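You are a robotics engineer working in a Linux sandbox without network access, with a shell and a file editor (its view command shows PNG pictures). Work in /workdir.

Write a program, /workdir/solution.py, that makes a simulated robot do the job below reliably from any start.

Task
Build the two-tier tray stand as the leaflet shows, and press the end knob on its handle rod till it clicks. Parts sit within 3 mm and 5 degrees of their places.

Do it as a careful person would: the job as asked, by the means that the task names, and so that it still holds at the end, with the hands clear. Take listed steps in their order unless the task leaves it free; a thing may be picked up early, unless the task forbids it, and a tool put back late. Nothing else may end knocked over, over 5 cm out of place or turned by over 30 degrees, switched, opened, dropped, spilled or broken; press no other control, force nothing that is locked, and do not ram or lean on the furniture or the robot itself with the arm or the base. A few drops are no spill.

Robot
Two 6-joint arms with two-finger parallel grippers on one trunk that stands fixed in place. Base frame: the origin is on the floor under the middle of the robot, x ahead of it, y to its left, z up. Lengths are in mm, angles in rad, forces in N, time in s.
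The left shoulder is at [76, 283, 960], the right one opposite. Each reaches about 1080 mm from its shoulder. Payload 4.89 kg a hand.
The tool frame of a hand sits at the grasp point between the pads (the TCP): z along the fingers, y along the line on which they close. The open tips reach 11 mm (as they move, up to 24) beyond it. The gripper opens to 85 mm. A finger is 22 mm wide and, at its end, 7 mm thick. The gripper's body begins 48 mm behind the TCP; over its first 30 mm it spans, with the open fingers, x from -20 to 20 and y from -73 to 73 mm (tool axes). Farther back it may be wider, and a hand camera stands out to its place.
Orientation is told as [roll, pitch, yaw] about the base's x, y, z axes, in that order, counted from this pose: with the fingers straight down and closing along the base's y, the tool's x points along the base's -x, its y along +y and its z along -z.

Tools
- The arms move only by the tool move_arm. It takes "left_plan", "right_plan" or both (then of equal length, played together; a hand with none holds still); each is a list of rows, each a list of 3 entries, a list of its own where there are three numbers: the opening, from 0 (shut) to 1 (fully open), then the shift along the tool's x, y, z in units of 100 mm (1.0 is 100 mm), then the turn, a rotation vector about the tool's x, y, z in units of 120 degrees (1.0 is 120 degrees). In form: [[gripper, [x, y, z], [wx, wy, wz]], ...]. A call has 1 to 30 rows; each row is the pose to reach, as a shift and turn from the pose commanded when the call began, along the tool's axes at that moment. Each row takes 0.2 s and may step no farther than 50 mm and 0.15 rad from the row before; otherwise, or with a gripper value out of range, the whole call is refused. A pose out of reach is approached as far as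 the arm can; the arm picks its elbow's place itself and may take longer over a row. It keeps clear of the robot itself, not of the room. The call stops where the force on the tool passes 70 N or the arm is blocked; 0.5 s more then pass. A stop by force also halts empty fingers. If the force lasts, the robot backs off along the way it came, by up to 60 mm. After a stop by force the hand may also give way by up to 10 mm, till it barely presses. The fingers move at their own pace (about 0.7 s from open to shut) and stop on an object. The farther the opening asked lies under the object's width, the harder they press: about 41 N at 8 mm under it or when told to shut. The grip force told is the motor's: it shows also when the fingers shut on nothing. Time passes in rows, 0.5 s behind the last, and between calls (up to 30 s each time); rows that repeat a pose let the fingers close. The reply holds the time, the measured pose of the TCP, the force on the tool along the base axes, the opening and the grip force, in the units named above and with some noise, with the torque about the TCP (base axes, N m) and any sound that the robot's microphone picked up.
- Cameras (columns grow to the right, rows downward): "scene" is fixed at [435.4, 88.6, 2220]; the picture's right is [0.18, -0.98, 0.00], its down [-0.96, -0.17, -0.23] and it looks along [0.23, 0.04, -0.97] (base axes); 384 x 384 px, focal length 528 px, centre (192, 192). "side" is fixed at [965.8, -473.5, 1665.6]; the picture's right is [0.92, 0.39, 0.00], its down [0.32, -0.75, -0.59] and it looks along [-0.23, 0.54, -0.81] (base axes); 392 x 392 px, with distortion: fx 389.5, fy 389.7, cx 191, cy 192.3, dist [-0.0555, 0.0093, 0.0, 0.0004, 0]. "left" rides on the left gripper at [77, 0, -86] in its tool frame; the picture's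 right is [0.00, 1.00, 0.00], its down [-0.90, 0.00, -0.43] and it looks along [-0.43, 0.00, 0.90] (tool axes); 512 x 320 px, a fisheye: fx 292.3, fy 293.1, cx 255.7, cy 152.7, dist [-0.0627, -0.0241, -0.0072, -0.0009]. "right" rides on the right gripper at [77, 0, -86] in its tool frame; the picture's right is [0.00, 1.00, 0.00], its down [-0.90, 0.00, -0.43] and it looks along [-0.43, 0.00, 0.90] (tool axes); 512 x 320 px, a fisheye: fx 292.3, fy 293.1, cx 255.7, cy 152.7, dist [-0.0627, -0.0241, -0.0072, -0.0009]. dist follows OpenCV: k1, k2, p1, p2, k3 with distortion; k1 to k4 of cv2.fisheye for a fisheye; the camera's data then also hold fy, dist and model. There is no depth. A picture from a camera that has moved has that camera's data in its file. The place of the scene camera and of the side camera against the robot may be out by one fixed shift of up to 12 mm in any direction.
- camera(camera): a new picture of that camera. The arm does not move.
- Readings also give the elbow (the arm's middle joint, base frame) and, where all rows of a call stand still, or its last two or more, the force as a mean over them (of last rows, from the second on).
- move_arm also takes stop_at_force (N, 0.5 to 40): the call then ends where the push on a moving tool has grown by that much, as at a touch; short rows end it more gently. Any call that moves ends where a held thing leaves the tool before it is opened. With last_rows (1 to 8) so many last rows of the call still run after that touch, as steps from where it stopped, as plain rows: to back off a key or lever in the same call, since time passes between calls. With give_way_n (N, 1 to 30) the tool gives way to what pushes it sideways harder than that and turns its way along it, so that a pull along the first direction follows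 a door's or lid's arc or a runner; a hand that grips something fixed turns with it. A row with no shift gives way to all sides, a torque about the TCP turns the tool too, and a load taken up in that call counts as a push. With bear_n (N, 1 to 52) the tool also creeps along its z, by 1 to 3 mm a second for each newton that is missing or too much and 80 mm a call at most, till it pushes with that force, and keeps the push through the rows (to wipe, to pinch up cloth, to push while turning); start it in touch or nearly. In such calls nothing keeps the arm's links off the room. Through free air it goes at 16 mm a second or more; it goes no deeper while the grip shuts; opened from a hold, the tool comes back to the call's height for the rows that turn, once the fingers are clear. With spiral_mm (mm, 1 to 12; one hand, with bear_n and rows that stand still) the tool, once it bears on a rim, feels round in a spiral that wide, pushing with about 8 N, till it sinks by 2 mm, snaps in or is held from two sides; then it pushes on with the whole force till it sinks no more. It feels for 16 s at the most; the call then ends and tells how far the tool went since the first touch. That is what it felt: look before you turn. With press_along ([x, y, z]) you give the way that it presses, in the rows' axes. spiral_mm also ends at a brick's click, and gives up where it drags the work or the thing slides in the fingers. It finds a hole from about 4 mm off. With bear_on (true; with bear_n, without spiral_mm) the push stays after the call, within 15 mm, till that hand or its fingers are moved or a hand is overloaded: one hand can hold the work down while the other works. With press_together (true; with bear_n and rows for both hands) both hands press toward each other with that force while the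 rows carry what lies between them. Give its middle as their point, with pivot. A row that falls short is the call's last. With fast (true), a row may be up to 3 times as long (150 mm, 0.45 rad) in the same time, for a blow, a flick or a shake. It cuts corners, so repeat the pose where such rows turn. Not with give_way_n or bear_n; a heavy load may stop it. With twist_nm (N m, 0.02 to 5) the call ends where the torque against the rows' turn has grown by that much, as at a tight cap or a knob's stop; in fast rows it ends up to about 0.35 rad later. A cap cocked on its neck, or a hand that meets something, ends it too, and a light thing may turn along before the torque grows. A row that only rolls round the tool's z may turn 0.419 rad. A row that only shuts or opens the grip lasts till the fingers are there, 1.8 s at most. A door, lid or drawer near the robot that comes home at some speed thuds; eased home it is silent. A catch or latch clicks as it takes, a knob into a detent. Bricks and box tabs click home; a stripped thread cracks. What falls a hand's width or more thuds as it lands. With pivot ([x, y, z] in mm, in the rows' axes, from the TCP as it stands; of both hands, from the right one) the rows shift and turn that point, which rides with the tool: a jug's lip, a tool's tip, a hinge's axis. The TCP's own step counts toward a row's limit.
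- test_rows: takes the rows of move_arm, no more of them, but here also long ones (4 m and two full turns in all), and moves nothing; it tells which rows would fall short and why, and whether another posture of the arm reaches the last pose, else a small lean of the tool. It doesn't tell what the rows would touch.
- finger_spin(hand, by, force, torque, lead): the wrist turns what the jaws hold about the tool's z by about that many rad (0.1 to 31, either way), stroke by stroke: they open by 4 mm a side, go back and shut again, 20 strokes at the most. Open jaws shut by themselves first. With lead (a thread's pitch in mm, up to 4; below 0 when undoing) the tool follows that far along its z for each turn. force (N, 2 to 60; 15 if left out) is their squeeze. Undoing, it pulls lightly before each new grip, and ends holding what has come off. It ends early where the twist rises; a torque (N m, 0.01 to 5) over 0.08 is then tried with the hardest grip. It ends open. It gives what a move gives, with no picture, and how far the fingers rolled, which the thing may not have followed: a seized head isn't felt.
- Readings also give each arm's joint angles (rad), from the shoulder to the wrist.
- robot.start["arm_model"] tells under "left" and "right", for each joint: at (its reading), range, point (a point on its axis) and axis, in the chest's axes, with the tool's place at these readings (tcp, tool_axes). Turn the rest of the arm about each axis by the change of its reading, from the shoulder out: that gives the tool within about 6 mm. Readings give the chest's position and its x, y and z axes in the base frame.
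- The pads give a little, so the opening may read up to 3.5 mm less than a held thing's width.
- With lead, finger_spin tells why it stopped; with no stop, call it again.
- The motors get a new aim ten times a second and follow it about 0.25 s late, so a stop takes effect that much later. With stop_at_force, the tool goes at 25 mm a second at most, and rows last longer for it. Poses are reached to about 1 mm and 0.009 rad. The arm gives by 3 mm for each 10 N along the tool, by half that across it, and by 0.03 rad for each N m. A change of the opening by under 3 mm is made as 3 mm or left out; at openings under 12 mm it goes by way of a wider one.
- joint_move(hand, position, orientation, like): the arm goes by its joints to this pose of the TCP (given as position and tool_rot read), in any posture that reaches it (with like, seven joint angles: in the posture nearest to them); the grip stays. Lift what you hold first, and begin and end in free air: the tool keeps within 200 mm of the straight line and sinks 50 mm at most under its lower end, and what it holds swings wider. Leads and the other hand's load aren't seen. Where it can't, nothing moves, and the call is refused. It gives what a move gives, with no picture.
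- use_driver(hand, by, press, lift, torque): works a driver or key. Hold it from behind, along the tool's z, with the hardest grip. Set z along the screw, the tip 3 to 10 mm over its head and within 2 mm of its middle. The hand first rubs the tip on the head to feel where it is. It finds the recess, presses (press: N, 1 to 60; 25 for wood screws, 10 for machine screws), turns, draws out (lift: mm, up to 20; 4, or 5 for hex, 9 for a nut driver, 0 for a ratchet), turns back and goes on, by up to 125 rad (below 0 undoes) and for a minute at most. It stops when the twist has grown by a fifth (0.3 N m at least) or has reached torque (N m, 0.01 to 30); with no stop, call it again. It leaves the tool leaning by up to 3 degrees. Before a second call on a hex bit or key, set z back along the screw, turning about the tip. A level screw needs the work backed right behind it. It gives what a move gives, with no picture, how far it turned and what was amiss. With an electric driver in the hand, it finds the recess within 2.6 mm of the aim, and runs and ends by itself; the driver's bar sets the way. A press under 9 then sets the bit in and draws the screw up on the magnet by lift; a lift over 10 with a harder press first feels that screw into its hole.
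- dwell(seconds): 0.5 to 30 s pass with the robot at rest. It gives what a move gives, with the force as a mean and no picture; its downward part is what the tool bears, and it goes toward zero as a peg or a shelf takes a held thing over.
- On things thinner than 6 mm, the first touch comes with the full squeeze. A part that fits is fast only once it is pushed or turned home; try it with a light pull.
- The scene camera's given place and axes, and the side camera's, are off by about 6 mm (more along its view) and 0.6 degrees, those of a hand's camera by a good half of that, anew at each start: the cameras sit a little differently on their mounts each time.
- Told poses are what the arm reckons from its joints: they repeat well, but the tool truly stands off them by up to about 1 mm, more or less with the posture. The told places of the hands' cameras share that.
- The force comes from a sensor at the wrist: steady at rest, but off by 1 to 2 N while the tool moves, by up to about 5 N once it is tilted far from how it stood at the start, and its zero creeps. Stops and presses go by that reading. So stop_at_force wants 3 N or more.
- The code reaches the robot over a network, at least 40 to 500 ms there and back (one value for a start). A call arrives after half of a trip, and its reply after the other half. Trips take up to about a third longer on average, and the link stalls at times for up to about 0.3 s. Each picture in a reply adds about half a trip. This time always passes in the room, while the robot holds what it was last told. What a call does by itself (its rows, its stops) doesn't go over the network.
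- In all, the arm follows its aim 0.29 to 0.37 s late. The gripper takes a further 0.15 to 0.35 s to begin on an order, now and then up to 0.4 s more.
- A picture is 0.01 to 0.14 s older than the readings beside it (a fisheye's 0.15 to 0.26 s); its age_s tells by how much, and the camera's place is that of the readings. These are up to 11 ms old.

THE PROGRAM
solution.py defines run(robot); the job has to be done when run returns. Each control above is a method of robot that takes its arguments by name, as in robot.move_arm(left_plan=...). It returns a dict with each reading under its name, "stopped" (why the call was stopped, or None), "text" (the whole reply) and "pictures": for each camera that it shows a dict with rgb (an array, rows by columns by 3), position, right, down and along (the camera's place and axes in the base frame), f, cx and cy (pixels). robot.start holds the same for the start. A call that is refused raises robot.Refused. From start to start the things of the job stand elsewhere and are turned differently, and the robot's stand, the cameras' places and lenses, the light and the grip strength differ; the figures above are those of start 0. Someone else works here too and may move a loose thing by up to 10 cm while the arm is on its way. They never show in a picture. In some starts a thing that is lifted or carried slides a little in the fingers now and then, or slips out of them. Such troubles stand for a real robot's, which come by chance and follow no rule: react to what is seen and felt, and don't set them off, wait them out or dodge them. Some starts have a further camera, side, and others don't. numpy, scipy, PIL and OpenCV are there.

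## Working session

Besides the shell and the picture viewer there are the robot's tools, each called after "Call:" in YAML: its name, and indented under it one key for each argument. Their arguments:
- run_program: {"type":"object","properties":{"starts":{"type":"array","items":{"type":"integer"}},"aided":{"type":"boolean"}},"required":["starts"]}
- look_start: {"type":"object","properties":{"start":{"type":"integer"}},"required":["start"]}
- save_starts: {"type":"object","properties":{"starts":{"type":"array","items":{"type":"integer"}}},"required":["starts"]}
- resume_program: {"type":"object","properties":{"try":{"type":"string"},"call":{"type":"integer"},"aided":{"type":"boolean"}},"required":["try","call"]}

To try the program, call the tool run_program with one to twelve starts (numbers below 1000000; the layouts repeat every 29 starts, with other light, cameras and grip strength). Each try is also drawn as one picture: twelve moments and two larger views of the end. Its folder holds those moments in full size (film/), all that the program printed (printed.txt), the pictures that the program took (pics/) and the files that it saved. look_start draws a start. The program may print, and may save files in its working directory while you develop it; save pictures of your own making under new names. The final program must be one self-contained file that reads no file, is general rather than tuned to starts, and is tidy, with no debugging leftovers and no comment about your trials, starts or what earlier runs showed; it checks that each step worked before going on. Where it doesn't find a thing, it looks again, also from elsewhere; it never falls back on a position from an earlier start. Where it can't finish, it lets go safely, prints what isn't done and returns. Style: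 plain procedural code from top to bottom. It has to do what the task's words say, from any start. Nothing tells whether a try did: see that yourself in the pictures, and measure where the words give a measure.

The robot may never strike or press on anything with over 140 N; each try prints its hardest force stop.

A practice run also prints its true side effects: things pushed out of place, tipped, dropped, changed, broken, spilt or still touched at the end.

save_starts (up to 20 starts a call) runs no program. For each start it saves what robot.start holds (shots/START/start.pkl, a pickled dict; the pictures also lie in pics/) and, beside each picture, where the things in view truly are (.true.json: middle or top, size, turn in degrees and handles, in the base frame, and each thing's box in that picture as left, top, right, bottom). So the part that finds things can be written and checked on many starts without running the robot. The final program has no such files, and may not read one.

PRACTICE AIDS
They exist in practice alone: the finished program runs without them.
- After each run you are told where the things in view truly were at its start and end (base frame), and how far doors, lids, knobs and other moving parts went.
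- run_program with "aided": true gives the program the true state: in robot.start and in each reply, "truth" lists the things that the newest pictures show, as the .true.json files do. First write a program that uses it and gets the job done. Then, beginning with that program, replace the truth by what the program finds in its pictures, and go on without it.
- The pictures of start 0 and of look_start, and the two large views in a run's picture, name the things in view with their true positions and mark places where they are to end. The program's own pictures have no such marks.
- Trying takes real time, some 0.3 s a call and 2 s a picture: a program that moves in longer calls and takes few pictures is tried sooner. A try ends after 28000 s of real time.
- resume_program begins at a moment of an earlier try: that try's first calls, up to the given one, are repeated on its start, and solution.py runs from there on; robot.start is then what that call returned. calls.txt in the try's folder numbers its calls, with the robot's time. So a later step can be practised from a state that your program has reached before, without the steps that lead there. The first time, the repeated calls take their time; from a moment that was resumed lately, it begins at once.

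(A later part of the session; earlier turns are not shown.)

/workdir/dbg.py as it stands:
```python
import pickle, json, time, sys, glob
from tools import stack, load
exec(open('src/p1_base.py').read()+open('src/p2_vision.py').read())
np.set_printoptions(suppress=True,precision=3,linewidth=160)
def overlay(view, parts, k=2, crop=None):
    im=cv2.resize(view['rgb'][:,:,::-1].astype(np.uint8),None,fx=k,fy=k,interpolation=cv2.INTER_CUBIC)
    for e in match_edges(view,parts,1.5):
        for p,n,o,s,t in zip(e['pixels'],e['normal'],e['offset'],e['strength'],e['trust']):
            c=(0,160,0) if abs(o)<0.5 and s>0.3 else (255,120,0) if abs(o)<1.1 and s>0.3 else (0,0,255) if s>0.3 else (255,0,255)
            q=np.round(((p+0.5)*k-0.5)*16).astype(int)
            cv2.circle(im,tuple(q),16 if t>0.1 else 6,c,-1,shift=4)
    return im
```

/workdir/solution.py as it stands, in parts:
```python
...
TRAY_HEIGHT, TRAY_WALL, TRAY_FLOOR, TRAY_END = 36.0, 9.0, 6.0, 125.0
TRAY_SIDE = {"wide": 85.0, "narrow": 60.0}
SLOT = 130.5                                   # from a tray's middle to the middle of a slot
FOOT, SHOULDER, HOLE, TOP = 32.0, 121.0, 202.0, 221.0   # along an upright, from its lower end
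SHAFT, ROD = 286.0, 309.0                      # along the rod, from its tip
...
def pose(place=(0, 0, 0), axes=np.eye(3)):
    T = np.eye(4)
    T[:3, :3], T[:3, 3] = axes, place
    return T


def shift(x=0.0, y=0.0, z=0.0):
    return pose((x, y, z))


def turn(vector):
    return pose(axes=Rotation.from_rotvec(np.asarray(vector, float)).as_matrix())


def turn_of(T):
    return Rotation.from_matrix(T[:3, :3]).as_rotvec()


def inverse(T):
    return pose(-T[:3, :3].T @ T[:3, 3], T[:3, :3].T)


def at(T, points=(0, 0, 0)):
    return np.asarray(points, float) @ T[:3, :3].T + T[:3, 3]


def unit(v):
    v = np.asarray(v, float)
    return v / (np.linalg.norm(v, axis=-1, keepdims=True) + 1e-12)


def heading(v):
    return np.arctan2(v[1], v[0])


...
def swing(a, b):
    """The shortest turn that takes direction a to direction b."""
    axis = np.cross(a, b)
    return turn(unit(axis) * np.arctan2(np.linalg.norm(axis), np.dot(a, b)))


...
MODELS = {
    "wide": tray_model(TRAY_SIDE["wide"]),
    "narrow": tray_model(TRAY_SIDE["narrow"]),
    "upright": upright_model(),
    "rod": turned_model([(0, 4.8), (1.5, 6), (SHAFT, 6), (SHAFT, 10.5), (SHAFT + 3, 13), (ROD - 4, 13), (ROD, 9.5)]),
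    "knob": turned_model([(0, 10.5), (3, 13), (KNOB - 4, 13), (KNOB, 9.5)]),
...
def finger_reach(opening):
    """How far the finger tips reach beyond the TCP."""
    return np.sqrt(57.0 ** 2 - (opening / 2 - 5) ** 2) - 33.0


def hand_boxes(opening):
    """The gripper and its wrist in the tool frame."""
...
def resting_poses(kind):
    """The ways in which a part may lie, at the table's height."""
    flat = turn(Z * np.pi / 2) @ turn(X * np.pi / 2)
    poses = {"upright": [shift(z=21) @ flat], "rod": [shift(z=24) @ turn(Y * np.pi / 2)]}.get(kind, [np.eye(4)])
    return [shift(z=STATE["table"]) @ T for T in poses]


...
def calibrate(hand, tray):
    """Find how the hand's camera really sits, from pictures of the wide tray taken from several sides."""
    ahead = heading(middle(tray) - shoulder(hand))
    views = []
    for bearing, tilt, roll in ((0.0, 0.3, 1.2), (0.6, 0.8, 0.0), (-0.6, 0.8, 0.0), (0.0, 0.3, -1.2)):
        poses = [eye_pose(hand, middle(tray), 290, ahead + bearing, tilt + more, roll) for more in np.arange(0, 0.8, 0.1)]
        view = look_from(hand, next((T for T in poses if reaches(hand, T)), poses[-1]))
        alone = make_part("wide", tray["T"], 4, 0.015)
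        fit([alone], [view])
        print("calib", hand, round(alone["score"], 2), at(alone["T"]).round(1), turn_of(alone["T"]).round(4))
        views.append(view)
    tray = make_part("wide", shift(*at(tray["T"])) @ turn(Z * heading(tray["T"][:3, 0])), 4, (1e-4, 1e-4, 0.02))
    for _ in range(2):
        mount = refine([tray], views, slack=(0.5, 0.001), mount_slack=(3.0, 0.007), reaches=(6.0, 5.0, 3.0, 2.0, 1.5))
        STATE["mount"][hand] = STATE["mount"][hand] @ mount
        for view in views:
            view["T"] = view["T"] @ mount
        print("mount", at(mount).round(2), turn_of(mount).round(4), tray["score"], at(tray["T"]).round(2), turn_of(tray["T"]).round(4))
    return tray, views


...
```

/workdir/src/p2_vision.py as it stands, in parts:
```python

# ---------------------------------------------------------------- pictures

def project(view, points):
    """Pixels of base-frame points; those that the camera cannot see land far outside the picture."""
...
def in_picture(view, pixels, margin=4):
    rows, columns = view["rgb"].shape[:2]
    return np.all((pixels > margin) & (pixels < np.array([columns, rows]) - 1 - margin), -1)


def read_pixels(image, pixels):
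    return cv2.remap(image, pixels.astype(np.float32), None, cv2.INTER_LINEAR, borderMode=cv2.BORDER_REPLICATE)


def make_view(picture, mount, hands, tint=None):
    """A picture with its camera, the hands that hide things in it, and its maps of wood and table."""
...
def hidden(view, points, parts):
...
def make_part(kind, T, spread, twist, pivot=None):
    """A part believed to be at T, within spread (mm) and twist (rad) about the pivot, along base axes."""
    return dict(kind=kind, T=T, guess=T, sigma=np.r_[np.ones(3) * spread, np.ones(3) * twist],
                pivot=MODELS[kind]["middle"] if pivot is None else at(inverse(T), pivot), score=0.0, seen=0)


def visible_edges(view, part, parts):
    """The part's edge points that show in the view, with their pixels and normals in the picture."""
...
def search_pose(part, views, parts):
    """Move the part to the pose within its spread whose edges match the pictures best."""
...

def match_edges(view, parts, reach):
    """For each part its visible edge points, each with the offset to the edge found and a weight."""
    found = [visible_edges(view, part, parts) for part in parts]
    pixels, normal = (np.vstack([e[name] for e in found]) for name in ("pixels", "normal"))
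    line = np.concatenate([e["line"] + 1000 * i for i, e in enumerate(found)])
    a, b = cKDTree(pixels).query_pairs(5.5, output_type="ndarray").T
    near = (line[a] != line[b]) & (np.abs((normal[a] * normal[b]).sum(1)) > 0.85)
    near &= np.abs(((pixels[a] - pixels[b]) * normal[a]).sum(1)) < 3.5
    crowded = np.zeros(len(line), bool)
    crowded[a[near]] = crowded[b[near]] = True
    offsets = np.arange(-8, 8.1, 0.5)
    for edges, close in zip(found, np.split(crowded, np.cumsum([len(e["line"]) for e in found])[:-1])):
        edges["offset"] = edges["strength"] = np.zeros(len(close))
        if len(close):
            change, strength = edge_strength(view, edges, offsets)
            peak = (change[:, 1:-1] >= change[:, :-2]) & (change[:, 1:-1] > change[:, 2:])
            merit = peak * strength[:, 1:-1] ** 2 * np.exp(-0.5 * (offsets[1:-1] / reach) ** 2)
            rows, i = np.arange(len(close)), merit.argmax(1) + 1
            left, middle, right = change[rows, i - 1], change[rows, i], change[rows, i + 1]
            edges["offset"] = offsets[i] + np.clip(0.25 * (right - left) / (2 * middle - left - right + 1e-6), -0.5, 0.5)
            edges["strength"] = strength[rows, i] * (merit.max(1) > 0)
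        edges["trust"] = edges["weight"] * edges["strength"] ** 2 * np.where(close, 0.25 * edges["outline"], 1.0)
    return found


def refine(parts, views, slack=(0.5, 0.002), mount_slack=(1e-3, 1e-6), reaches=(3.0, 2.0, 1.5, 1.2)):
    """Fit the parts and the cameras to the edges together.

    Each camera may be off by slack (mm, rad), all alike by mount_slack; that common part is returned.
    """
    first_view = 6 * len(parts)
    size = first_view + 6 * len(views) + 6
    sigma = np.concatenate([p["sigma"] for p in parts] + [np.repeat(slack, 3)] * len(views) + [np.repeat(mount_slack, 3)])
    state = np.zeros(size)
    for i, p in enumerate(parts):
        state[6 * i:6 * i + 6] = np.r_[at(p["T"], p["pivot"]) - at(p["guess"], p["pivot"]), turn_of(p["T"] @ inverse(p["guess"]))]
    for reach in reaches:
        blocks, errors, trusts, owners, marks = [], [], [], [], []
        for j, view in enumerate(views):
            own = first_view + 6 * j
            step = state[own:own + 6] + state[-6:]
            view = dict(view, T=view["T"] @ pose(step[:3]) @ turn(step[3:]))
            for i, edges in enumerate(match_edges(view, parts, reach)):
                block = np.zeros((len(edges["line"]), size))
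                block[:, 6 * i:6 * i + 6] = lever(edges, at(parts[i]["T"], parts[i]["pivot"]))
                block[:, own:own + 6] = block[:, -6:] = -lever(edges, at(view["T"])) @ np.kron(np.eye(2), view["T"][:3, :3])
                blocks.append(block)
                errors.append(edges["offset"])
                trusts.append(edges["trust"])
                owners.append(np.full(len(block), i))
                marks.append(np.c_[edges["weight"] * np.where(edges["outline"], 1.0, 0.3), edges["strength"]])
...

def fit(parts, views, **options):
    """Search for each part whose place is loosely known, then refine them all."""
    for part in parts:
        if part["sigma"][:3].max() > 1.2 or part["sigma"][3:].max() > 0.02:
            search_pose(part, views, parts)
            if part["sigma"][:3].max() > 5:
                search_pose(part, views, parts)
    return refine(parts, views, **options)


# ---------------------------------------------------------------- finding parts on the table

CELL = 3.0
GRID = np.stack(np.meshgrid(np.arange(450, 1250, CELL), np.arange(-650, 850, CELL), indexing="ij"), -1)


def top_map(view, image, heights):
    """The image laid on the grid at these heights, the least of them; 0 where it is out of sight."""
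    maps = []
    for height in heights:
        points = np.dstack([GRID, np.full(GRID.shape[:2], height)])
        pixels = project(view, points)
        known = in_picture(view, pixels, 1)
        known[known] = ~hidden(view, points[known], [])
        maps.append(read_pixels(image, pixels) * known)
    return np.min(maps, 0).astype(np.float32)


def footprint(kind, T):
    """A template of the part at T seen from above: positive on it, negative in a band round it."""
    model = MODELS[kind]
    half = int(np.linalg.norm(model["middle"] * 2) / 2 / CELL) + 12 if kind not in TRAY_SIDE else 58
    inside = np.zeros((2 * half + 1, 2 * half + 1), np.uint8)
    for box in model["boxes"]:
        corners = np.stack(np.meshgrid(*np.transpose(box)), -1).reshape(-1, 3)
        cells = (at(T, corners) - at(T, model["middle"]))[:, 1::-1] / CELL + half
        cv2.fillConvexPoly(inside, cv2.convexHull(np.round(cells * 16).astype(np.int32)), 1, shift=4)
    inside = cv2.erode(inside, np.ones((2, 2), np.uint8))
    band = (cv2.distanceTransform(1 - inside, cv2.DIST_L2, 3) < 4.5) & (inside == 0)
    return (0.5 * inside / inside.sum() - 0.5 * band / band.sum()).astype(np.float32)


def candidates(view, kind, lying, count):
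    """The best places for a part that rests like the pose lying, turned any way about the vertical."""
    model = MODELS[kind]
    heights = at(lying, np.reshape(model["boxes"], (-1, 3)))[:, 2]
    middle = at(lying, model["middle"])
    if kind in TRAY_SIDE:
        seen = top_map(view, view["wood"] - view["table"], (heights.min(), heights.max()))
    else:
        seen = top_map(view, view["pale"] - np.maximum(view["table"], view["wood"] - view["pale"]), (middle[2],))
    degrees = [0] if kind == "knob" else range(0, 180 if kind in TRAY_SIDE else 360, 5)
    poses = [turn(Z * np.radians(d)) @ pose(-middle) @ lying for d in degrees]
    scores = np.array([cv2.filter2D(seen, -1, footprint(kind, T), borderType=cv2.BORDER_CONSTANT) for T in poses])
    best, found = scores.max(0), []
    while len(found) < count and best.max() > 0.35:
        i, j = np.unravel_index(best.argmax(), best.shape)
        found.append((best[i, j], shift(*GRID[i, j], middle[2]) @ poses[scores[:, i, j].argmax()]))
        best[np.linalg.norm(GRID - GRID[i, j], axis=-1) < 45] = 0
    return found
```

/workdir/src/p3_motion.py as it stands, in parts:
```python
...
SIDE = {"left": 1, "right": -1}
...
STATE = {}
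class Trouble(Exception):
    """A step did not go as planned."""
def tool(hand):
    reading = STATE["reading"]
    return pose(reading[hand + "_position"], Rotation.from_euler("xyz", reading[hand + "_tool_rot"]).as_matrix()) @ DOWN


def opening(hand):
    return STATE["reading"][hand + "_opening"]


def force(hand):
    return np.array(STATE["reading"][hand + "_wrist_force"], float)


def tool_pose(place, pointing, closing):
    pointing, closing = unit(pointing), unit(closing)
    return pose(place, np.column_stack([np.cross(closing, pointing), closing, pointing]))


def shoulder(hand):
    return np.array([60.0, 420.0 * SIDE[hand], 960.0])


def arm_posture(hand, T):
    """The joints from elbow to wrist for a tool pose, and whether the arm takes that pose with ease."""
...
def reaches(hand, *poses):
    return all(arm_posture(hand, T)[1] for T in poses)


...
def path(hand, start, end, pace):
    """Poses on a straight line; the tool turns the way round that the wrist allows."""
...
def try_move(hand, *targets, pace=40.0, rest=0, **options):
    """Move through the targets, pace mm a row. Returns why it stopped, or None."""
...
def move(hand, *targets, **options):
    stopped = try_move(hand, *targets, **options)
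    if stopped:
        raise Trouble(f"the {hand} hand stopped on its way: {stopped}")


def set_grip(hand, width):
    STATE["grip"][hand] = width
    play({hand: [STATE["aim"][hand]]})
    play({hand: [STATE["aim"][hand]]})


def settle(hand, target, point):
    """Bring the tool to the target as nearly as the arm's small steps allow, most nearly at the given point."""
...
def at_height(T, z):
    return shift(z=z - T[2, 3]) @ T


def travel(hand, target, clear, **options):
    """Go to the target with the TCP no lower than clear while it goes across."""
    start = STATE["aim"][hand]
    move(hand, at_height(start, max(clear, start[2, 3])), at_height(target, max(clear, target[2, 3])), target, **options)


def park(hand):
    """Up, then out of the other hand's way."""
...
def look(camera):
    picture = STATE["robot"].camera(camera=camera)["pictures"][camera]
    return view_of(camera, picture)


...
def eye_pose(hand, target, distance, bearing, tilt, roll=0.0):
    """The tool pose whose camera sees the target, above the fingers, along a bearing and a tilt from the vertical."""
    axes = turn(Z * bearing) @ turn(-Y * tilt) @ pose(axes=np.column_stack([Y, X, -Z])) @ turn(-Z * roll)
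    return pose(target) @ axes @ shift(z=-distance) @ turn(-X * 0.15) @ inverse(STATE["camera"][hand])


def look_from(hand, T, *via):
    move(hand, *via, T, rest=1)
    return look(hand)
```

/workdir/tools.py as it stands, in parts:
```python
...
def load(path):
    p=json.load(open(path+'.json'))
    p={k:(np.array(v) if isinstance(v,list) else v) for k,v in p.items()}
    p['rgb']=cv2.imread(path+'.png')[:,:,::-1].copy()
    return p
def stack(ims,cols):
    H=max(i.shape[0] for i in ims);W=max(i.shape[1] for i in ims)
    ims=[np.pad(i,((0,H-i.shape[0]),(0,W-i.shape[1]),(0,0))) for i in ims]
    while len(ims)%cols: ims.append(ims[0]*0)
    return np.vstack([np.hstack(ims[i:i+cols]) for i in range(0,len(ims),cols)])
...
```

```bash
cd /workdir; python3 - <<'EOF'
s=open('src/p2_vision.py').read()
a=s.index('def fit(parts, views'); b=s.index('# ---------------------------------------------------------------- finding parts')
s=s[:a]+'''def fit(parts, views, **options):
    """Search for each part whose place is loosely known, then refine them all together."""
    for part in parts:
        others = [p for p in parts if p is not part]
        loose = max(part["sigma"][:3].max() / 1.2, part["sigma"][3:].max() / 0.02)
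        if loose > 1:
            trials = [dict(part) for _ in range(4 if loose > 3 else 2)]
            for trial in trials[1:]:
                search_pose(trial, views, others + [trial])
            for trial in trials:
                refine([trial], views, slack=(0.8, 0.003), reaches=(2.5, 1.5), screens=others)
            part["T"] = max(trials, key=lambda p: p["score"] * (p["seen"] + 5) ** 0.3)["T"]
    return refine(parts, views, **options)


'''+s[b:]
s=s.replace('''def match_edges(view, parts, reach):''','''def match_edges(view, parts, reach, screens=()):''')
s=s.replace('''    found = [visible_edges(view, part, parts) for part in parts]''','''    found = [visible_edges(view, part, [*parts, *screens]) for part in parts]''')
s=s.replace('reaches=(3.0, 2.0, 1.5, 1.2)):','reaches=(3.0, 2.0, 1.5, 1.2), screens=()):')
s=s.replace('enumerate(match_edges(view, parts, reach))','enumerate(match_edges(view, parts, reach, screens))')
a=s.index('def top_map('); b=s.index('def footprint(')
s=s[:a]+'''def top_map(view, image, height, screens=()):
    """The image laid on the grid at a height, and which cells are in sight."""
    points = np.dstack([GRID, np.full(GRID.shape[:2], height)])
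    pixels = project(view, points)
    known = in_picture(view, pixels, 1)
    known[known] = ~hidden(view, points[known], screens)
    return read_pixels(image, pixels) * known, known


def wood_map(views, kind, heights, screens):
    """Seen from above: 1 where the views show wood at these heights, -1 where one shows the table."""
    total, count = np.zeros((2,) + GRID.shape[:2], np.float32)
    for view in views:
        if kind in TRAY_SIDE:
            image = view["wood"] - view["table"]
        else:
            image = view["pale"] - np.maximum(view["table"], view["wood"] - view["pale"])
        for height in heights:
            seen, known = top_map(view, image, height, screens)
            weight = known * np.where(seen < 0, 2, 1) / np.linalg.norm(GRID - at(view["T"])[:2], axis=-1).clip(250) ** 2
            total += seen * weight
            count += weight
    return total / (count + 1e-12)


'''+s[b:]
a=s.index('def candidates(')
s=s[:a]+'''def candidates(views, kind, lying, count, screens):
    """The best places for a part that rests like the pose lying, turned any way about the vertical."""
    model = MODELS[kind]
    middle = at(lying, model["middle"])
    seen = wood_map(views, kind, middle[2] + np.array((-18, 18) if kind in TRAY_SIDE else (0,)), screens)
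    degrees = [0] if kind == "knob" else range(0, 180 if kind in TRAY_SIDE else 360, 4)
    poses = [turn(Z * np.radians(d)) @ pose(-middle) @ lying for d in degrees]
    scores = np.array([cv2.filter2D(seen, -1, footprint(kind, T), borderType=cv2.BORDER_CONSTANT) for T in poses])
    best, found = scores.max(0), []
    while len(found) < count and best.max() > 0.4:
        i, j = np.unravel_index(best.argmax(), best.shape)
        found.append((best[i, j], shift(*GRID[i, j], middle[2]) @ poses[scores[:, i, j].argmax()]))
        best[np.linalg.norm(GRID - GRID[i, j], axis=-1) < (30 if kind == "knob" else 70)] = 0
    return found
'''
open('src/p2_vision.py','w').write(s)
s=open('src/p3_motion.py').read()
s=s.replace('''def look_from(hand, T, *via):
    move(hand, *via, T, rest=1)
    return look(hand)
''','''def viewpoint(hand, target, distance, bearing, tilt, roll=0.0):
    """An eye pose that the arm reaches: leaning over further, or further off, where it has to."""
    for more in np.arange(0, 1.01, 0.05):
        T = eye_pose(hand, target, distance * (1 + 0.6 * more), bearing, tilt + more * max(0.0, 1.2 - tilt), roll)
        if reaches(hand, T):
            break
    return T


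def look_from(hand, *targets):
    move(hand, *targets, rest=1)
    return look(hand)
''')
open('src/p3_motion.py','w').write(s)
EOF
cat > src/p4_job.py <<'EOF'


# ---------------------------------------------------------------- where things are

def resting_poses(kind):
    """The ways in which a part may lie, at the table's height."""
    flat = turn(Z * np.pi / 2) @ turn(X * np.pi / 2)
    poses = {"upright": [shift(z=21) @ flat], "rod": [shift(z=24) @ turn(Y * np.pi / 2)]}.get(kind, [np.eye(4)])
    return [shift(z=STATE["table"]) @ T for T in poses]


def middle(part):
    return at(part["T"], MODELS[part["kind"]]["middle"])


def built_parts(spread=1.0):
    """The parts that are in the stand, where they were last seen."""
    return {name: make_part(name.split()[-1], T, spread, 0.01) for name, T in STATE["built"].items()}


def convincing(part):
    least = {"knob": 8, "rod": 40, "upright": 40}.get(part["kind"], 80)
    return part["seen"] > least and part["score"] > (0.5 if part["kind"] == "knob" else 0.68)


def find(kind, views):
    """The loose parts of this kind that the views show, best first."""
    screens = [p for p in built_parts().values() if p["kind"] != kind or kind == "upright"]
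    found = []
    for lying in resting_poses(kind):
        for match, T in candidates(views, kind, lying, 4, screens):
            part = make_part(kind, T, (5, 5, 3), (0.004, 0.004, 0.03))
            fit([part], views, slack=(1.0, 0.003), screens=screens)
            part["merit"] = part["score"] + match
            note("  candidate", kind, middle(part), match, part["score"], part["seen"])  # DBG
            if convincing(part) and not any(np.linalg.norm(middle(part) - middle(p)) < 25 for p in found):
                found.append(part)
    return sorted(found, key=lambda p: -p["merit"])


def sweep(hand):
    """Pictures of the hand's half of the table, from high up."""
    views = []
    for y in (70 + 410 * SIDE[hand], 70 + 140 * SIDE[hand]):
        T = viewpoint(hand, (830, y, STATE["table"]), 420, 0.0, 0.2)
        views.append(look_from(hand, at_height(STATE["aim"][hand], max(STATE["aim"][hand][2, 3], T[2, 3] - 40)), T))
    return views


def survey():
    """Fresh pictures of the whole table; both hands end parked."""
    views = []
    for hand in SIDE:
        park(hand)
    for hand in SIDE:
        views += sweep(hand)
        park(hand)
    STATE["views"] = views


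def calibrate(hand, tray):
    """Find how the hand's camera really sits, from pictures of the wide tray taken from several sides."""
    ahead = heading(middle(tray) - shoulder(hand))
    views = []
    for bearing, tilt, roll in ((0.0, 0.3, 1.2), (0.6, 0.75, 0.0), (-0.6, 0.75, 0.0), (0.0, 0.3, -1.2)):
        views.append(look_from(hand, viewpoint(hand, middle(tray), 300, ahead + bearing, tilt, roll)))
        alone = make_part("wide", tray["T"], 5, 0.012)
        fit([alone], views[-1:])
        note("calib", hand, alone["score"], at(alone["T"]), turn_of(alone["T"]))  # DBG
        if not convincing(alone):
            raise Trouble("the wide tray is not where it was seen")
    for view in views:
        view["T"] = view["T"] @ inverse(STATE["mount"][hand])
    STATE["mount"][hand] = np.eye(4)
    for reaches_px in ((7.0, 6.0, 4.0, 3.0, 2.0), (3.0, 2.0, 1.5), (2.0, 1.5, 1.2)):
        tray = make_part("wide", shift(*at(tray["T"])) @ turn(Z * heading(tray["T"][:3, 0])), 4, (1e-4, 1e-4, 0.02))
        mount = refine([tray], views, slack=(0.4, 0.001), mount_slack=(3.0, 0.007), reaches=reaches_px)
        STATE["mount"][hand] = STATE["mount"][hand] @ mount
        for view in views:
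            view["T"] = view["T"] @ mount
    note("mount", hand, at(STATE["mount"][hand]), turn_of(STATE["mount"][hand]), tray["score"], at(tray["T"]), turn_of(tray["T"]))  # DBG
    if tray["score"] < 0.85:
        raise Trouble("the pictures of the wide tray do not agree")
    return tray, views


def get_bearings():
    """Calibrate both hand cameras, measure the table's height and look over the table."""
    for hand in SIDE:
        park(hand)
    views = []
    for hand in SIDE:
        own = sweep(hand)
        before = STATE["mount"][hand]
        trays = find("wide", own) or find("wide", [look("scene")])
        if not trays:
            raise Trouble("the wide tray is not to be seen")
        tray, close = calibrate(hand, trays[0])
        for view in own:
            view["T"] = view["T"] @ inverse(before) @ STATE["mount"][hand]
        views += own
        STATE["close views"] = STATE.get("close views", [])[-4:] + close
        STATE["table"] = (STATE["table"] + tray["T"][2, 3]) / 2 if hand == "right" else tray["T"][2, 3]
        park(hand)
    STATE["views"] = views
    STATE["built"]["wide"] = facing_forward(tray["T"])


def facing_forward(T):
    """The pose of a tray, out of its two equal ones, whose x points away from the robot."""
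    return T if T[0, 0] > 0 else T @ turn(Z * np.pi)


def room_map(views, own):
    """For each grid cell, the distance to the nearest thing on the table other than the part own."""
    free, blocked = np.zeros((2,) + GRID.shape[:2], bool)
    for view in views:
        seen, known = top_map(view, view["table"], STATE["table"] + 1, [own])
        free |= seen > 0.5
        blocked |= known
    beside = np.ones(GRID.shape[:2], np.uint8)
    for box in MODELS[own["kind"]]["boxes"]:
        corners = at(own["T"], np.stack(np.meshgrid(*np.transpose(box)), -1).reshape(-1, 3))
        cv2.fillConvexPoly(beside, cv2.convexHull(cells_of(corners)[:, ::-1].astype(np.int32)), 0)
    beside = cv2.distanceTransform(beside, cv2.DIST_L2, 3) * CELL
    free |= (beside < 9) | ((beside < 30) & ~blocked)
    free = cv2.morphologyEx(free.astype(np.uint8), cv2.MORPH_CLOSE, np.ones((3, 3), np.uint8))
    return cv2.distanceTransform(free, cv2.DIST_L2, 5) * CELL


def cells_of(points):
    return np.clip(np.round((points[..., :2] - GRID[0, 0]) / CELL), 0, np.array(GRID.shape[:2]) - 1).astype(int)


def room_at(room, points):
    return room[tuple(np.moveaxis(cells_of(points), -1, 0))]


def box_points(boxes, step):
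    return np.vstack([np.stack(np.meshgrid(*[np.linspace(a, b, 2 + int(abs(b - a) / step)) for a, b in zip(*box)]), -1).reshape(-1, 3)
                      for box in boxes])


def gap_to_stand(hand, T, width):
    """How far the hand, its camera and its wrist stay from what is built so far."""
    joints = arm_posture(hand, T)[0]
    links = np.vstack([np.linspace(a, b, 8) for a, b in zip(joints, joints[1:])])
    own = at(T, box_points(hand_boxes(width), 14))
    points = np.vstack([own, links, at(T @ STATE["camera"][hand])])
    radius = np.r_[np.zeros(len(own)), np.full(len(links), 55), 32]
    gap = 1000.0
    for part in built_parts().values():
        local = at(inverse(part["T"]), points)
        for box in MODELS[part["kind"]]["boxes"]:
            outside = np.maximum(np.maximum(np.min(box, 0) - local, local - np.max(box, 0)), 0)
            gap = min(gap, (np.linalg.norm(outside, axis=1) - radius).min())
    return gap


# ---------------------------------------------------------------- picking up

def best_grasp(hand, grasps, width, room=None):
    """Out of (cost, tool pose) pairs, the cheapest that the arm reaches and that keeps clear of things."""
    ranked = []
    for cost, T in grasps:
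        if reaches(hand, T, shift(z=100) @ T):
            gap = min(gap_to_stand(hand, shift(z=z) @ T, width) for z in (0, 50, 100, 170))
            if room is not None:
                points = at(T, box_points(hand_boxes(width), 8))
                gap = min(gap, 2 * room_at(room, points[points[:, 2] < STATE["table"] + 40]).min() + 4)
            ranked.append((cost + max(0, 30 - gap) / 10 + 100 * (gap < 5), T))
    if not ranked:
        raise Trouble(f"the {hand} hand cannot reach the part")
    return min(ranked, key=lambda pair: pair[0])[1]


def look_again(part, views):
    """The lying part as the views show it, or None where it is no longer there."""
    again = make_part(part["kind"], part["T"], (3, 3, 2), (0.006, 0.006, 0.02))
    screens = [p for p in built_parts().values() if np.linalg.norm(middle(p) - middle(part)) > 30]
    fit([again], views, screens=screens)
    note("  again", part["kind"], middle(again), again["score"], again["seen"])  # DBG
    return again if convincing(again) else None


def grip(hand, part, choose, width, thickness):
    """Go to a lying part, keep it in sight on the way, and close the fingers on it."""
    for _ in range(4):
        grasp = choose(part)
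        set_grip(hand, max(width, 60))
        travel(hand, shift(z=110) @ grasp, STATE["table"] + (290 if len(STATE["built"]) > 1 else 150), rest=1)
        views = [look(hand)]
        seen = look_again(part, views)
        if seen:
            grasp = seen["T"] @ inverse(part["T"]) @ grasp
            part = seen
            STATE["grip"][hand] = width
            views.append(look_from(hand, shift(z=45) @ grasp))
            seen = look_again(part, views[1:]) and look_again(part, views)
        if seen:
            grasp = seen["T"] @ inverse(part["T"]) @ grasp
            break
        move(hand, shift(z=200) @ grasp)
        part = locate(part["kind"], hand, middle(part))
    else:
        raise Trouble(f"the {part['kind']} does not stay where it is seen")
    move(hand, shift(z=30) @ grasp, pace=15)
    if try_move(hand, grasp, pace=5, stop_at_force=8) and np.linalg.norm(at(tool(hand)) - at(grasp)) > 2.5:
        move(hand, shift(z=110) @ grasp)
        raise Trouble(f"the fingers met something on the way to the {part['kind']}")
    set_grip(hand, 0)
    note("gripped", part["kind"], opening(hand), force(hand), at(inverse(grasp) @ tool(hand)))  # DBG
    if not thickness - 4.5 < opening(hand) < thickness + 2:
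        set_grip(hand, width)
        move(hand, shift(z=110) @ grasp)
        raise Trouble(f"the fingers did not get the {part['kind']}")
    STATE["held"][hand] = (part["kind"], inverse(tool(hand)) @ seen["T"])


def locate(kind, hand, near=None):
    """A loose part of this kind: from the last look over the table, else from new ones."""
    if near is not None:
        STATE["views"] = []
        ahead = heading(near - shoulder(hand))
        T = viewpoint(hand, near, 400, ahead, 0.25)
        found = find(kind, [look_from(hand, at_height(STATE["aim"][hand], max(STATE["aim"][hand][2, 3], T[2, 3])), T)])
    else:
        found = find(kind, STATE["views"]) if STATE["views"] else []
        found = [p for p in found if all(np.linalg.norm(middle(p) - q) > 30 for q in STATE["emptied"])]
    if not found:
        survey()
        STATE["emptied"] = []
        found = find(kind, STATE["views"])
    if not found:
        raise Trouble(f"no {kind} is to be seen")
    return found[0]


def held_part(hand, spread=2.0, twist=0.03):
    kind, in_hand = STATE["held"][hand]
    return make_part(kind, tool(hand) @ in_hand, spread, twist, at(tool(hand)))


def note_hold(hand, part):
    note("  in hand", hand, part["kind"], "change", at(inverse(tool(hand)) @ part["T"], part["pivot"]),  # DBG
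         turn_of(inverse(tool(hand)) @ part["T"] @ inverse(STATE["held"][hand][1])), part["score"], part["seen"])  # DBG
    STATE["held"][hand] = (part["kind"], inverse(tool(hand)) @ part["T"])


def check_hold(hand):
    """See with the hand's own camera how the part lies in the fingers."""
    view = look(hand)
    for spread, twist in ((1.5, 0.02), (5.0, 0.1)):
        part = held_part(hand, spread, twist)
        fit([part], [view], screens=list(built_parts().values()))
        if convincing(part):
            return note_hold(hand, part)
    note("  hold unclear", part["score"], part["seen"])  # DBG
    raise Trouble(f"the {part['kind']} is not in the {hand} hand as it should be")


def for_part(hand, T):
    """The tool pose that puts the held part at T."""
    return T @ inverse(STATE["held"][hand][1])


def let_go(hand, width, back):
    set_grip(hand, width)
    STATE["held"].pop(hand, None)
    move(hand, STATE["aim"][hand] @ shift(z=-back), pace=15)


def push(hand, way, distance, pace, limit):
    """Move straight on until the force grows by the limit. Returns how far the tool went."""
    start = at(tool(hand))
    stopped = try_move(hand, pose(distance * way) @ STATE["aim"][hand], pace=pace, stop_at_force=limit)
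    note("  push", hand, distance, "went", at(tool(hand)) - start, force(hand), stopped)  # DBG
    return (at(tool(hand)) - start) @ way


# ---------------------------------------------------------------- step 1: the wide tray

def wall_grasps(tray):
    """Grasps from above on the middle of a long wall, the nearer to the robot the cheaper."""
    grasps = []
    for side in (-1, 1):
        for camera in (-1, 1):
            T = tray["T"] @ tool_pose((side * (TRAY_SIDE[tray["kind"]] - TRAY_WALL / 2), 0, TRAY_HEIGHT - 1), -Z, camera * X)
            grasps.append((at(T, (40, 0, 0))[0] / 100, T))
    return grasps


def choose_site(tray, room):
    """A free place near the tray where it lies square to the robot and both hands can work."""
    outline = box_points([((-85, -125, 0), (85, 125, 0)), ((-25, -143, 0), (25, 143, 0))], 10)
    sites = [shift(x, y, tray["T"][2, 3]) @ turn(Z * yaw) for x in range(790, 960, 10) for y in range(0, 240, 10)
             for yaw in (-0.2, -0.1, 0.0, 0.1, 0.2)]

    def cost(T):
        gap = room_at(room, at(T, outline)).min()
        return (((T[0, 3] - 840) / 50) ** 2 + ((T[1, 3] - 100) / 70) ** 2 + (heading(T[:3, 0]) / 0.1) ** 2
                + (max(0, 30 - gap) / 12) ** 2 + 100 * (gap < 7))

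    site = min(sites, key=cost)
    note("site", at(site), heading(site[:3, 0]), cost(site), "now", cost(tray["T"]))  # DBG
    return site if cost(site) < cost(tray["T"]) - 1.5 else None, outline


def place_wide_tray():
    tray = make_part("wide", STATE["built"]["wide"], 2, 0.01)
    room = room_map(STATE["views"] + STATE["close views"], tray)
    keep("room", room)  # DBG
    site, outline = choose_site(tray, room)
    if site is None:
        return
    del STATE["built"]["wide"]

    def ends_at(part, grasp):
        return site @ inverse(facing_forward(part["T"])) @ grasp

    def choose(part):
        return best_grasp("left", [(c, T) for c, T in wall_grasps(part) if reaches("left", ends_at(part, T))], 32)

    grip("left", tray, choose, 32, TRAY_WALL)
    start = STATE["aim"]["left"]
    end = ends_at(held_part("left"), tool("left"))
    end = at_height(tool_pose(at(end), -Z, end[:3, 1] * (1, 1, 0)), start[2, 3])
    gap = min(room_at(room, at(T @ STATE["held"]["left"][1], outline)).min() for T in path("left", start, end, 10))
    lift = shift(z=3 if gap > 6 else 52)
    note("carry wide", gap)  # DBG
    move("left", lift @ start, lift @ end, shift(z=3) @ end, pace=15)
    push("left", -Z, 4, 1.5, 6)
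    tray = held_part("left")
    let_go("left", 32, 110)
    tray = look_again(tray, [look_from("left", viewpoint("left", middle(tray), 300, 0.0, 0.4))])
    if not tray:
        raise Trouble("the wide tray is not where it was put")
    STATE["built"]["wide"] = facing_forward(tray["T"])


# ---------------------------------------------------------------- lining up under the other hand's eye

def watch(spots):
    """The right hand's pictures from spots given in the stand's frame: target, distance, bearing, tilt."""
    stand = STATE["built"]["wide"]
    poses = [viewpoint("right", at(stand, target), distance, heading(stand[:3, 0]) + bearing, tilt)
             for target, distance, bearing, tilt in spots]
    poses.sort(key=lambda T: np.linalg.norm(at(T) - at(tool("right"))))
    views = []
    for T in poses:
        start = STATE["aim"]["right"]
        far = np.linalg.norm(at(T) - at(start)) > 200
        views.append(look_from("right", *([start @ shift(z=-40), T @ shift(z=-40)] if far else []), T))
    return views


def measure(views, needed, hand=None):
    """Fit the stand's parts, and the part in a hand, to the views, and note where they are."""
    for spread, twist in ((1.5, 0.02), (5.0, 0.08)):
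        parts = built_parts(spread)
        held = [held_part(hand, spread, twist)] if hand else []
        fit([*parts.values(), *held], views)
        note("  measured", {n: (round(p["score"], 2), int(p["seen"])) for n, p in parts.items()}, [(p["score"], p["seen"]) for p in held])  # DBG
        if all(convincing(p) for p in [parts[name] for name in needed] + held):
            break
    else:
        raise Trouble("the parts are not where they should be")
    for name, part in parts.items():
        if convincing(part):
            STATE["built"][name] = part["T"]
    for part in held:
        note_hold(hand, part)


def line_up(spots, needed, goal, point):
    """Bring the part in the left hand to goal(), judged by pictures of it and the stand together."""
    for _ in range(4):
        measure(watch(spots) + [look("left")], needed, "left")
        now, target = held_part("left")["T"], goal()
        note("  line up", at(target, point) - at(now, point), turn_of(target @ inverse(now)))  # DBG
        settle("left", for_part("left", target), at(target, point))
        note("  settled", at(target, point) - at(held_part("left")["T"], point), turn_of(target @ inverse(held_part("left")["T"])))  # DBG
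        if np.linalg.norm(at(target, point) - at(now, point)) < 3 and np.linalg.norm(turn_of(target @ inverse(now))) < 0.03:
            return
    raise Trouble("the part does not line up")


# ---------------------------------------------------------------- step 2: the uprights

def edge_grasps(upright):
    """Grasps from above across the upright's body."""
    down = Y * np.sign(-upright["T"][2, 1])
    place = 70 * Z + down * (7 - finger_reach(46))
    return [(0, upright["T"] @ tool_pose(place, down, np.cross(down, -Z)))]


def fetch_upright():
    """The right hand picks an upright up by its edges and hands it to the left, which takes it by its faces."""
    park("left")
    upright = locate("upright", "right")
    grip("right", upright, lambda part: best_grasp("right", edge_grasps(part), 60), 60, 46)
    STATE["emptied"].append(middle(held_part("right")))
    in_hand = STATE["held"]["right"][1]
    STATE["held"]["right"] = ("upright", in_hand if in_hand[2, 1] > 0 else in_hand @ turn(Z * np.pi))
    move("right", shift(z=80) @ STATE["aim"]["right"], pace=20)
    stand = STATE["built"]["wide"]
    meeting = shift(760, min(stand[1, 3] - 290, -150), STATE["table"] + 75) @ turn(-X * np.pi / 4)
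    move("right", for_part("right", meeting), pace=30, rest=1)
    check_hold("right")
    move("right", for_part("right", meeting), pace=20)
    by_faces = tool_pose((-8, 0, 120), X - Z, Y)
    set_grip("left", 40)
    ready = held_part("right")["T"] @ by_faces @ shift(z=-55)
    views = [look_from("left", at_height(ready @ shift(z=-90), STATE["table"] + 300), ready @ shift(z=-90), ready), look("right")]
    upright = held_part("right")
    fit([upright], views[:1])
    if not convincing(upright):
        raise Trouble("the upright is not in the right hand as it should be")
    note_hold("right", upright)
    move("left", upright["T"] @ by_faces @ shift(z=-45), upright["T"] @ by_faces, pace=12)
    set_grip("left", 0)
    note("handover", opening("left"), force("left"), force("right"))  # DBG
    if not 5.5 < opening("left") < 12:
        raise Trouble("the left hand did not get the upright")
    STATE["held"]["left"] = ("upright", inverse(tool("left")) @ upright["T"])
    let_go("right", 66, 60)
    check_hold("left")


def seat_of(side):
    return STATE["built"]["wide"] @ shift(0, SLOT * SIDE[side], TRAY_HEIGHT - FOOT)


def set_upright(side):
    stage("fetch " + side)  # DBG
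    if "left" not in STATE["held"]:
        fetch_upright()
        move("right", shift(-40, -80, 100) @ STATE["aim"]["right"])
    stage("insert " + side)  # DBG
    over = shift(z=FOOT + 9)
    ready = for_part("left", shift(z=25) @ over @ seat_of(side))
    move("left", shift(z=30) @ STATE["aim"]["left"], shift(x=-40) @ ready, ready, for_part("left", shift(z=6) @ over @ seat_of(side)), pace=30, rest=1)
    spots = [((0, SLOT * SIDE[side], 60), 260, 1.3, 1.0)]
    for _ in range(5):
        line_up(spots, ["wide"], lambda: over @ seat_of(side), (0, 0, 0))
        depth = push("left", -Z, 17, 1.5, 5) - 9
        if depth > 5:
            depth += push("left", -Z, FOOT + 1.5 - depth, 2.5, 10)
        if depth > FOOT - 1.5:
            break
        move("left", shift(z=max(depth, 0) + 9) @ STATE["aim"]["left"], pace=5)
    else:
        raise Trouble("the upright does not go into its slot")
    name = side + " upright"
    STATE["built"][name] = held_part("left")["T"]
    let_go("left", 40, 70)
    measure(watch(spots), ["wide", name])
    miss = inverse(seat_of(side)) @ STATE["built"][name]
    note("upright seated", at(miss), at(miss, TOP * Z), turn_of(miss))  # DBG


# ---------------------------------------------------------------- step 3: the narrow tray

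def tongues():
    """A frame midway between the uprights' upper ends."""
    left, right = (at(STATE["built"][side + " upright"], TOP * Z) for side in SIDE)
    along = unit((left - right) * (1, 1, 0))
    return pose((left + right) / 2, np.column_stack([np.cross(along, Z), along, Z]))


def set_narrow_tray():
    stage("fetch narrow")  # DBG
    park("right")
    park("left")

    def nearer_wall(part, grasp):
        return part["T"] if at(inverse(part["T"]) @ grasp)[0] < 0 else part["T"] @ turn(Z * np.pi)

    def choose(part):
        over = shift(z=30) @ tongues()
        return best_grasp("left", [(c, T) for c, T in wall_grasps(part) if reaches("left", over @ inverse(nearer_wall(part, T)) @ T)], 32)

    grip("left", locate("narrow", "left"), choose, 32, TRAY_WALL)
    STATE["held"]["left"] = ("narrow", inverse(tool("left")) @ nearer_wall(held_part("left"), tool("left")))
    high = for_part("left", shift(z=30) @ tongues())
    move("left", at_height(STATE["aim"]["left"], high[2, 3]), high, pace=25, rest=1)
    stage("insert narrow")  # DBG
    check_hold("left")
    move("left", for_part("left", shift(z=14) @ tongues()), pace=10)
    spots = [((0, -100, 215), 250, 1.0, 1.35), ((0, 70, 205), 310, 0.35, 1.5)]
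    needed = ["left upright", "right upright"]
    travel_down = TOP - SHOULDER
    for _ in range(5):
        line_up(spots, needed, lambda: shift(z=8) @ tongues(), (0, 0, 0))
        depth = push("left", -Z, 16, 1.2, 4) - 8
        if depth > 5:
            depth += push("left", -Z, travel_down + 1.5 - depth, 4, 8)
        if depth > travel_down - 2:
            break
        move("left", shift(z=max(depth, 0) + 8) @ STATE["aim"]["left"], pace=5)
    else:
        raise Trouble("the narrow tray does not go over the uprights")
    STATE["built"]["narrow"] = held_part("left")["T"]
    let_go("left", 32, 130)
    measure(watch([((0, 0, 150), 330, 0.5, 1.15)]), needed + ["narrow"])
    miss = inverse(STATE["built"]["wide"]) @ STATE["built"]["narrow"]
    note("narrow seated", at(miss), turn_of(miss))  # DBG


# ---------------------------------------------------------------- step 4: the rod

def hole(side):
    return at(STATE["built"][side + " upright"], HOLE * Z)


def rod_line():
    """A frame on the line through both holes: its origin on the left upright's outer face, z to the left."""
    along = unit(hole("left") - hole("right"))
    return pose(hole("left") + 5 * along) @ swing(Z, along)


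def head_grasp(rod, lean):
    """A grasp across the rod's head; the tool points down and by the angle lean to one side."""
    axis = rod[:3, 2]
    closing = unit(np.cross(axis, -Z))
    pointing = turn(axis * lean)[:3, :3] @ np.cross(closing, axis)
    return tool_pose(at(rod, (SHAFT + 13.5) * Z) - 13 * pointing, pointing, np.cross(pointing, axis))


def rod_tool(rod):
    """The left tool's pose that puts the held rod's axis at rod, the tool leaning back towards the robot."""
    T = for_part("left", rod)
    wanted = head_grasp(rod, -0.6)
    a, b = (S[:3, 2] - rod[:3, 2] * (S[:3, 2] @ rod[:3, 2]) for S in (T, wanted))
    return pose(at(rod)) @ turn(rod[:3, 2] * np.arctan2(np.cross(a, b) @ rod[:3, 2], a @ b)) @ pose(-at(rod)) @ T


def rod_goal(beyond):
    """The rod on the line through the holes, its tip so far beyond the left upright's outer face."""
    return rod_tool(rod_line() @ shift(z=-beyond)) @ STATE["held"]["left"][1]


def set_rod():
    stage("fetch rod")  # DBG
    park("right")
    park("left")
    grip("left", locate("rod", "left"), lambda part: best_grasp(
        "left", [(abs(lean), head_grasp(part["T"], lean)) for lean in (0, -0.2, -0.4, 0.2, 0.4)], 42), 42, 26)
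    start = STATE["aim"]["left"]
    ready = rod_tool(rod_line() @ shift(z=40))
    move("left", shift(z=60) @ start, pace=15)
    front = shift(x=min(start[0, 3] - ready[0, 3], -130)) @ ready
    move("left", front, ready, pace=30, rest=1)
    stage("insert rod")  # DBG
    span = np.linalg.norm(hole("left") - hole("right"))
    first = [((0, SLOT + 30, 206), 240, 0.25, 1.4), ((0, SLOT + 30, 206), 240, 0.25, 0.75)]
    second = [((0, -SLOT + 30, 206), 220, 0.1, 1.4), ((0, -SLOT + 30, 206), 220, 0.1, 0.6)]
    measure(watch(first[:1]), ["left upright"], "left")
    move("left", for_part("left", rod_goal(-12)), pace=10)
    line_up(first, ["left upright"], lambda: rod_goal(-8), (0, 0, 0))
    way = -rod_line()[:3, 2]
    push("left", way, 13, 1.2, 3)
    measure(watch(first), ["left upright"], "left")
    note("rod in first", at(inverse(STATE["built"]["left upright"]) @ held_part("left")["T"]), at(inverse(STATE["built"]["wide"]), hole("left")))  # DBG
    push("left", way, span - 14, 5, 4)
    stage("second hole")  # DBG
    measure(watch(second), ["right upright"], "left")
    note("rod at second", at(inverse(STATE["built"]["right upright"]) @ held_part("left")["T"]), at(inverse(STATE["built"]["wide"]), hole("right")))  # DBG
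    push("left", way, 14, 1.2, 3)
    measure(watch(second), ["right upright"], "left")
    note("rod in second", at(inverse(STATE["built"]["right upright"]) @ held_part("left")["T"]), at(inverse(STATE["built"]["wide"]), hole("right")))  # DBG
    stage("end")  # DBG


def run(robot):
    STATE.update(robot=robot, reading=robot.start, table=740.0, tint={}, grip={hand: 85.0 for hand in SIDE},
                 mount={hand: np.eye(4) for hand in SIDE}, built={}, held={}, views=[], emptied=[])
    STATE["aim"] = {hand: tool(hand) for hand in SIDE}
    STATE["camera"] = {hand: inverse(tool(hand)) @ view_of(hand, robot.start["pictures"][hand])["T"] for hand in SIDE}
    get_bearings()
    stage("wide")  # DBG
    place_wide_tray()
    set_upright("left")
    set_upright("right")
    set_narrow_tray()
    set_rod()
EOF
cat > src/dev.py <<'EOF'


# ================================================================ development only
import pickle, os, copy, traceback, time
np.set_printoptions(suppress=True, precision=3, linewidth=200)
LOG = open("log.txt", "w")
REC = dict(views=[], fits=[], kept={}, stages={})
CALLS = [0]
def _fmt(a):
    if isinstance(a, (float, np.floating)): return "%.2f" % a
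    if isinstance(a, np.ndarray): return str(a.round(4 if np.abs(a).max() < 0.1 else 2).tolist())
    if isinstance(a, (list, tuple)): return "(" + " ".join(map(_fmt, a)) + ")"
    if isinstance(a, dict): return " ".join("%s:%s" % (k, _fmt(v)) for k, v in a.items())
    return str(a)
def note(*a):
    print("%d/f%d" % (CALLS[0], len(REC["fits"]) - 1), *map(_fmt, a), file=LOG, flush=True)
def keep(name, v): REC["kept"][name] = v
def stage(name):
    note("=== stage", name, "t", STATE["reading"].get("time_s"))
class _Link:
    def __init__(s, r): s.r = r; s.start = r.start; s.Refused = r.Refused
    def __getattr__(s, n):
        def f(*a, **k):
            CALLS[0] += 1
            out = getattr(s.r, n)(*a, **k)
            extra = [l for l in out.get("text", "").split("\n") if l and not l.startswith(("time_s", "left_", "right_", "chest", "left joints", "right joints", "taken"))]
            if out.get("stopped") or extra: note("  !", n, out.get("stopped"), extra)
            return out
        return f
_view_of, _fit, _run = view_of, fit, run
def view_of(camera, picture):
    v = _view_of(camera, picture); v["id"] = len(REC["views"])
    REC["views"].append(dict(picture=picture, hands=v["hands"], tint=v["tint"], camera=camera, call=CALLS[0], T=v["T"]))
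    return v
def fit(parts, views, **o):
    before = copy.deepcopy(parts)
    out = _fit(parts, views, **o)
    REC["fits"].append(dict(before=before, after=copy.deepcopy(parts), views=[(v["id"], v["T"]) for v in views], options=copy.deepcopy(o)))
    return out
def run(robot):
    t0 = time.time()
    try: _run(_Link(robot))
    except Exception:
        note(traceback.format_exc()); print(traceback.format_exc()[-300:])
    finally:
        note("done", STATE["reading"].get("time_s"), "real", time.time() - t0, "cpu", time.process_time())
        pickle.dump(REC, open("rec.pkl", "wb"))
EOF
cat > build.py <<'EOF'
import sys
s=''.join(open(f'/workdir/src/{n}.py').read() for n in ('p1_base','p2_vision','p3_motion','p4_job'))
if 'final' in sys.argv: s=''.join(l for l in s.splitlines(True) if not l.rstrip().endswith('# DBG'))
else: s+=open('/workdir/src/dev.py').read()
compile(s,'solution.py','exec')
open('/workdir/solution.py','w').write(s)
EOF
cat >> dbg.py <<'EOF'
def loadrec(run):
    global REC
    REC=pickle.load(open(glob.glob(f'runs/{run}*/rec.pkl')[0],'rb')); return REC
def getview(i,T=None):
    r=REC['views'][i]; v=make_view(r['picture'],np.eye(4),r['hands'],r['tint']); v['T']=r['T'] if T is None else T; return v
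def getfit(k):
    f=REC['fits'][k]; return [dict(p) for p in f['before']],[dict(p) for p in f['after']],[getview(i,T) for i,T in f['views']],f['options']
def showfits(ks,name='v/a.png',cols=2,scale=0.75):
    ims=[]
    for k in ks:
        b,a,vs,o=getfit(k)
        for v in vs:
            im=overlay(v,a); cv2.putText(im,f'f{k}',(5,25),0,0.8,(0,0,255),2); ims.append(im)
    cv2.imwrite(name,cv2.resize(stack(ims,cols),None,fx=scale,fy=scale,interpolation=cv2.INTER_AREA))
EOF
python3 build.py
```

```text
(no output)
```

Call:
run_program:
  starts: [0]
  aided: true

```text
start 0: the program ran to its end; ended at 322 s after 195 calls; force stops 0; side effects: ts rod is still touched; picture: runs/007_start0/film.png
truly, at the start (base frame, mm): wide pine tray middle [851.0, 130.0, 758.0], turned 66.0 degrees; narrow pine tray middle [819.0, 474.0, 758.0], turned 46.0 degrees; pine upright middle [795.0, -192.0, 761.0], turned 146.0 degrees; pine upright middle [745.0, -267.0, 761.0], turned 146.0 degrees; handle rod middle [681.0, 159.0, 764.0], turned -180.0 degrees; end knob middle [631.0, 56.0, 751.0], turned 78.0 degrees; batten rest middle [776.0, -233.0, 748.0], turned -124.0 degrees; rod rest middle [680.0, 165.0, 752.0], turned -90.0 degrees
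truly, at the end (base frame, mm): wide pine tray middle [840.0, 100.0, 758.0], turned 90.0 degrees; narrow pine tray middle [840.0, 101.0, 883.0], turned 90.0 degrees; pine upright middle [840.0, -31.0, 855.0], turned -91.0 degrees; pine upright middle [840.0, 231.0, 855.0], turned -90.0 degrees; handle rod middle [835.0, 436.0, 951.0], turned 0.0 degrees; end knob middle [631.0, 56.0, 751.0], turned 78.0 degrees; rod rest middle [680.0, 165.0, 752.0], turned -90.0 degrees
", line 1224, in set_rod
    measure(watch(first[:1]), ["left upright"], "left")
    ~~~~~~~^^^^^^^^^^^^^^^^^^^^^^^^^^^^^^^^^^^^^^^^^^^^
  File "solution.py", line 1033, in measure
    raise Trouble("the parts are not where they should be")
<run_path>.Trouble: the parts are not where they should be
```

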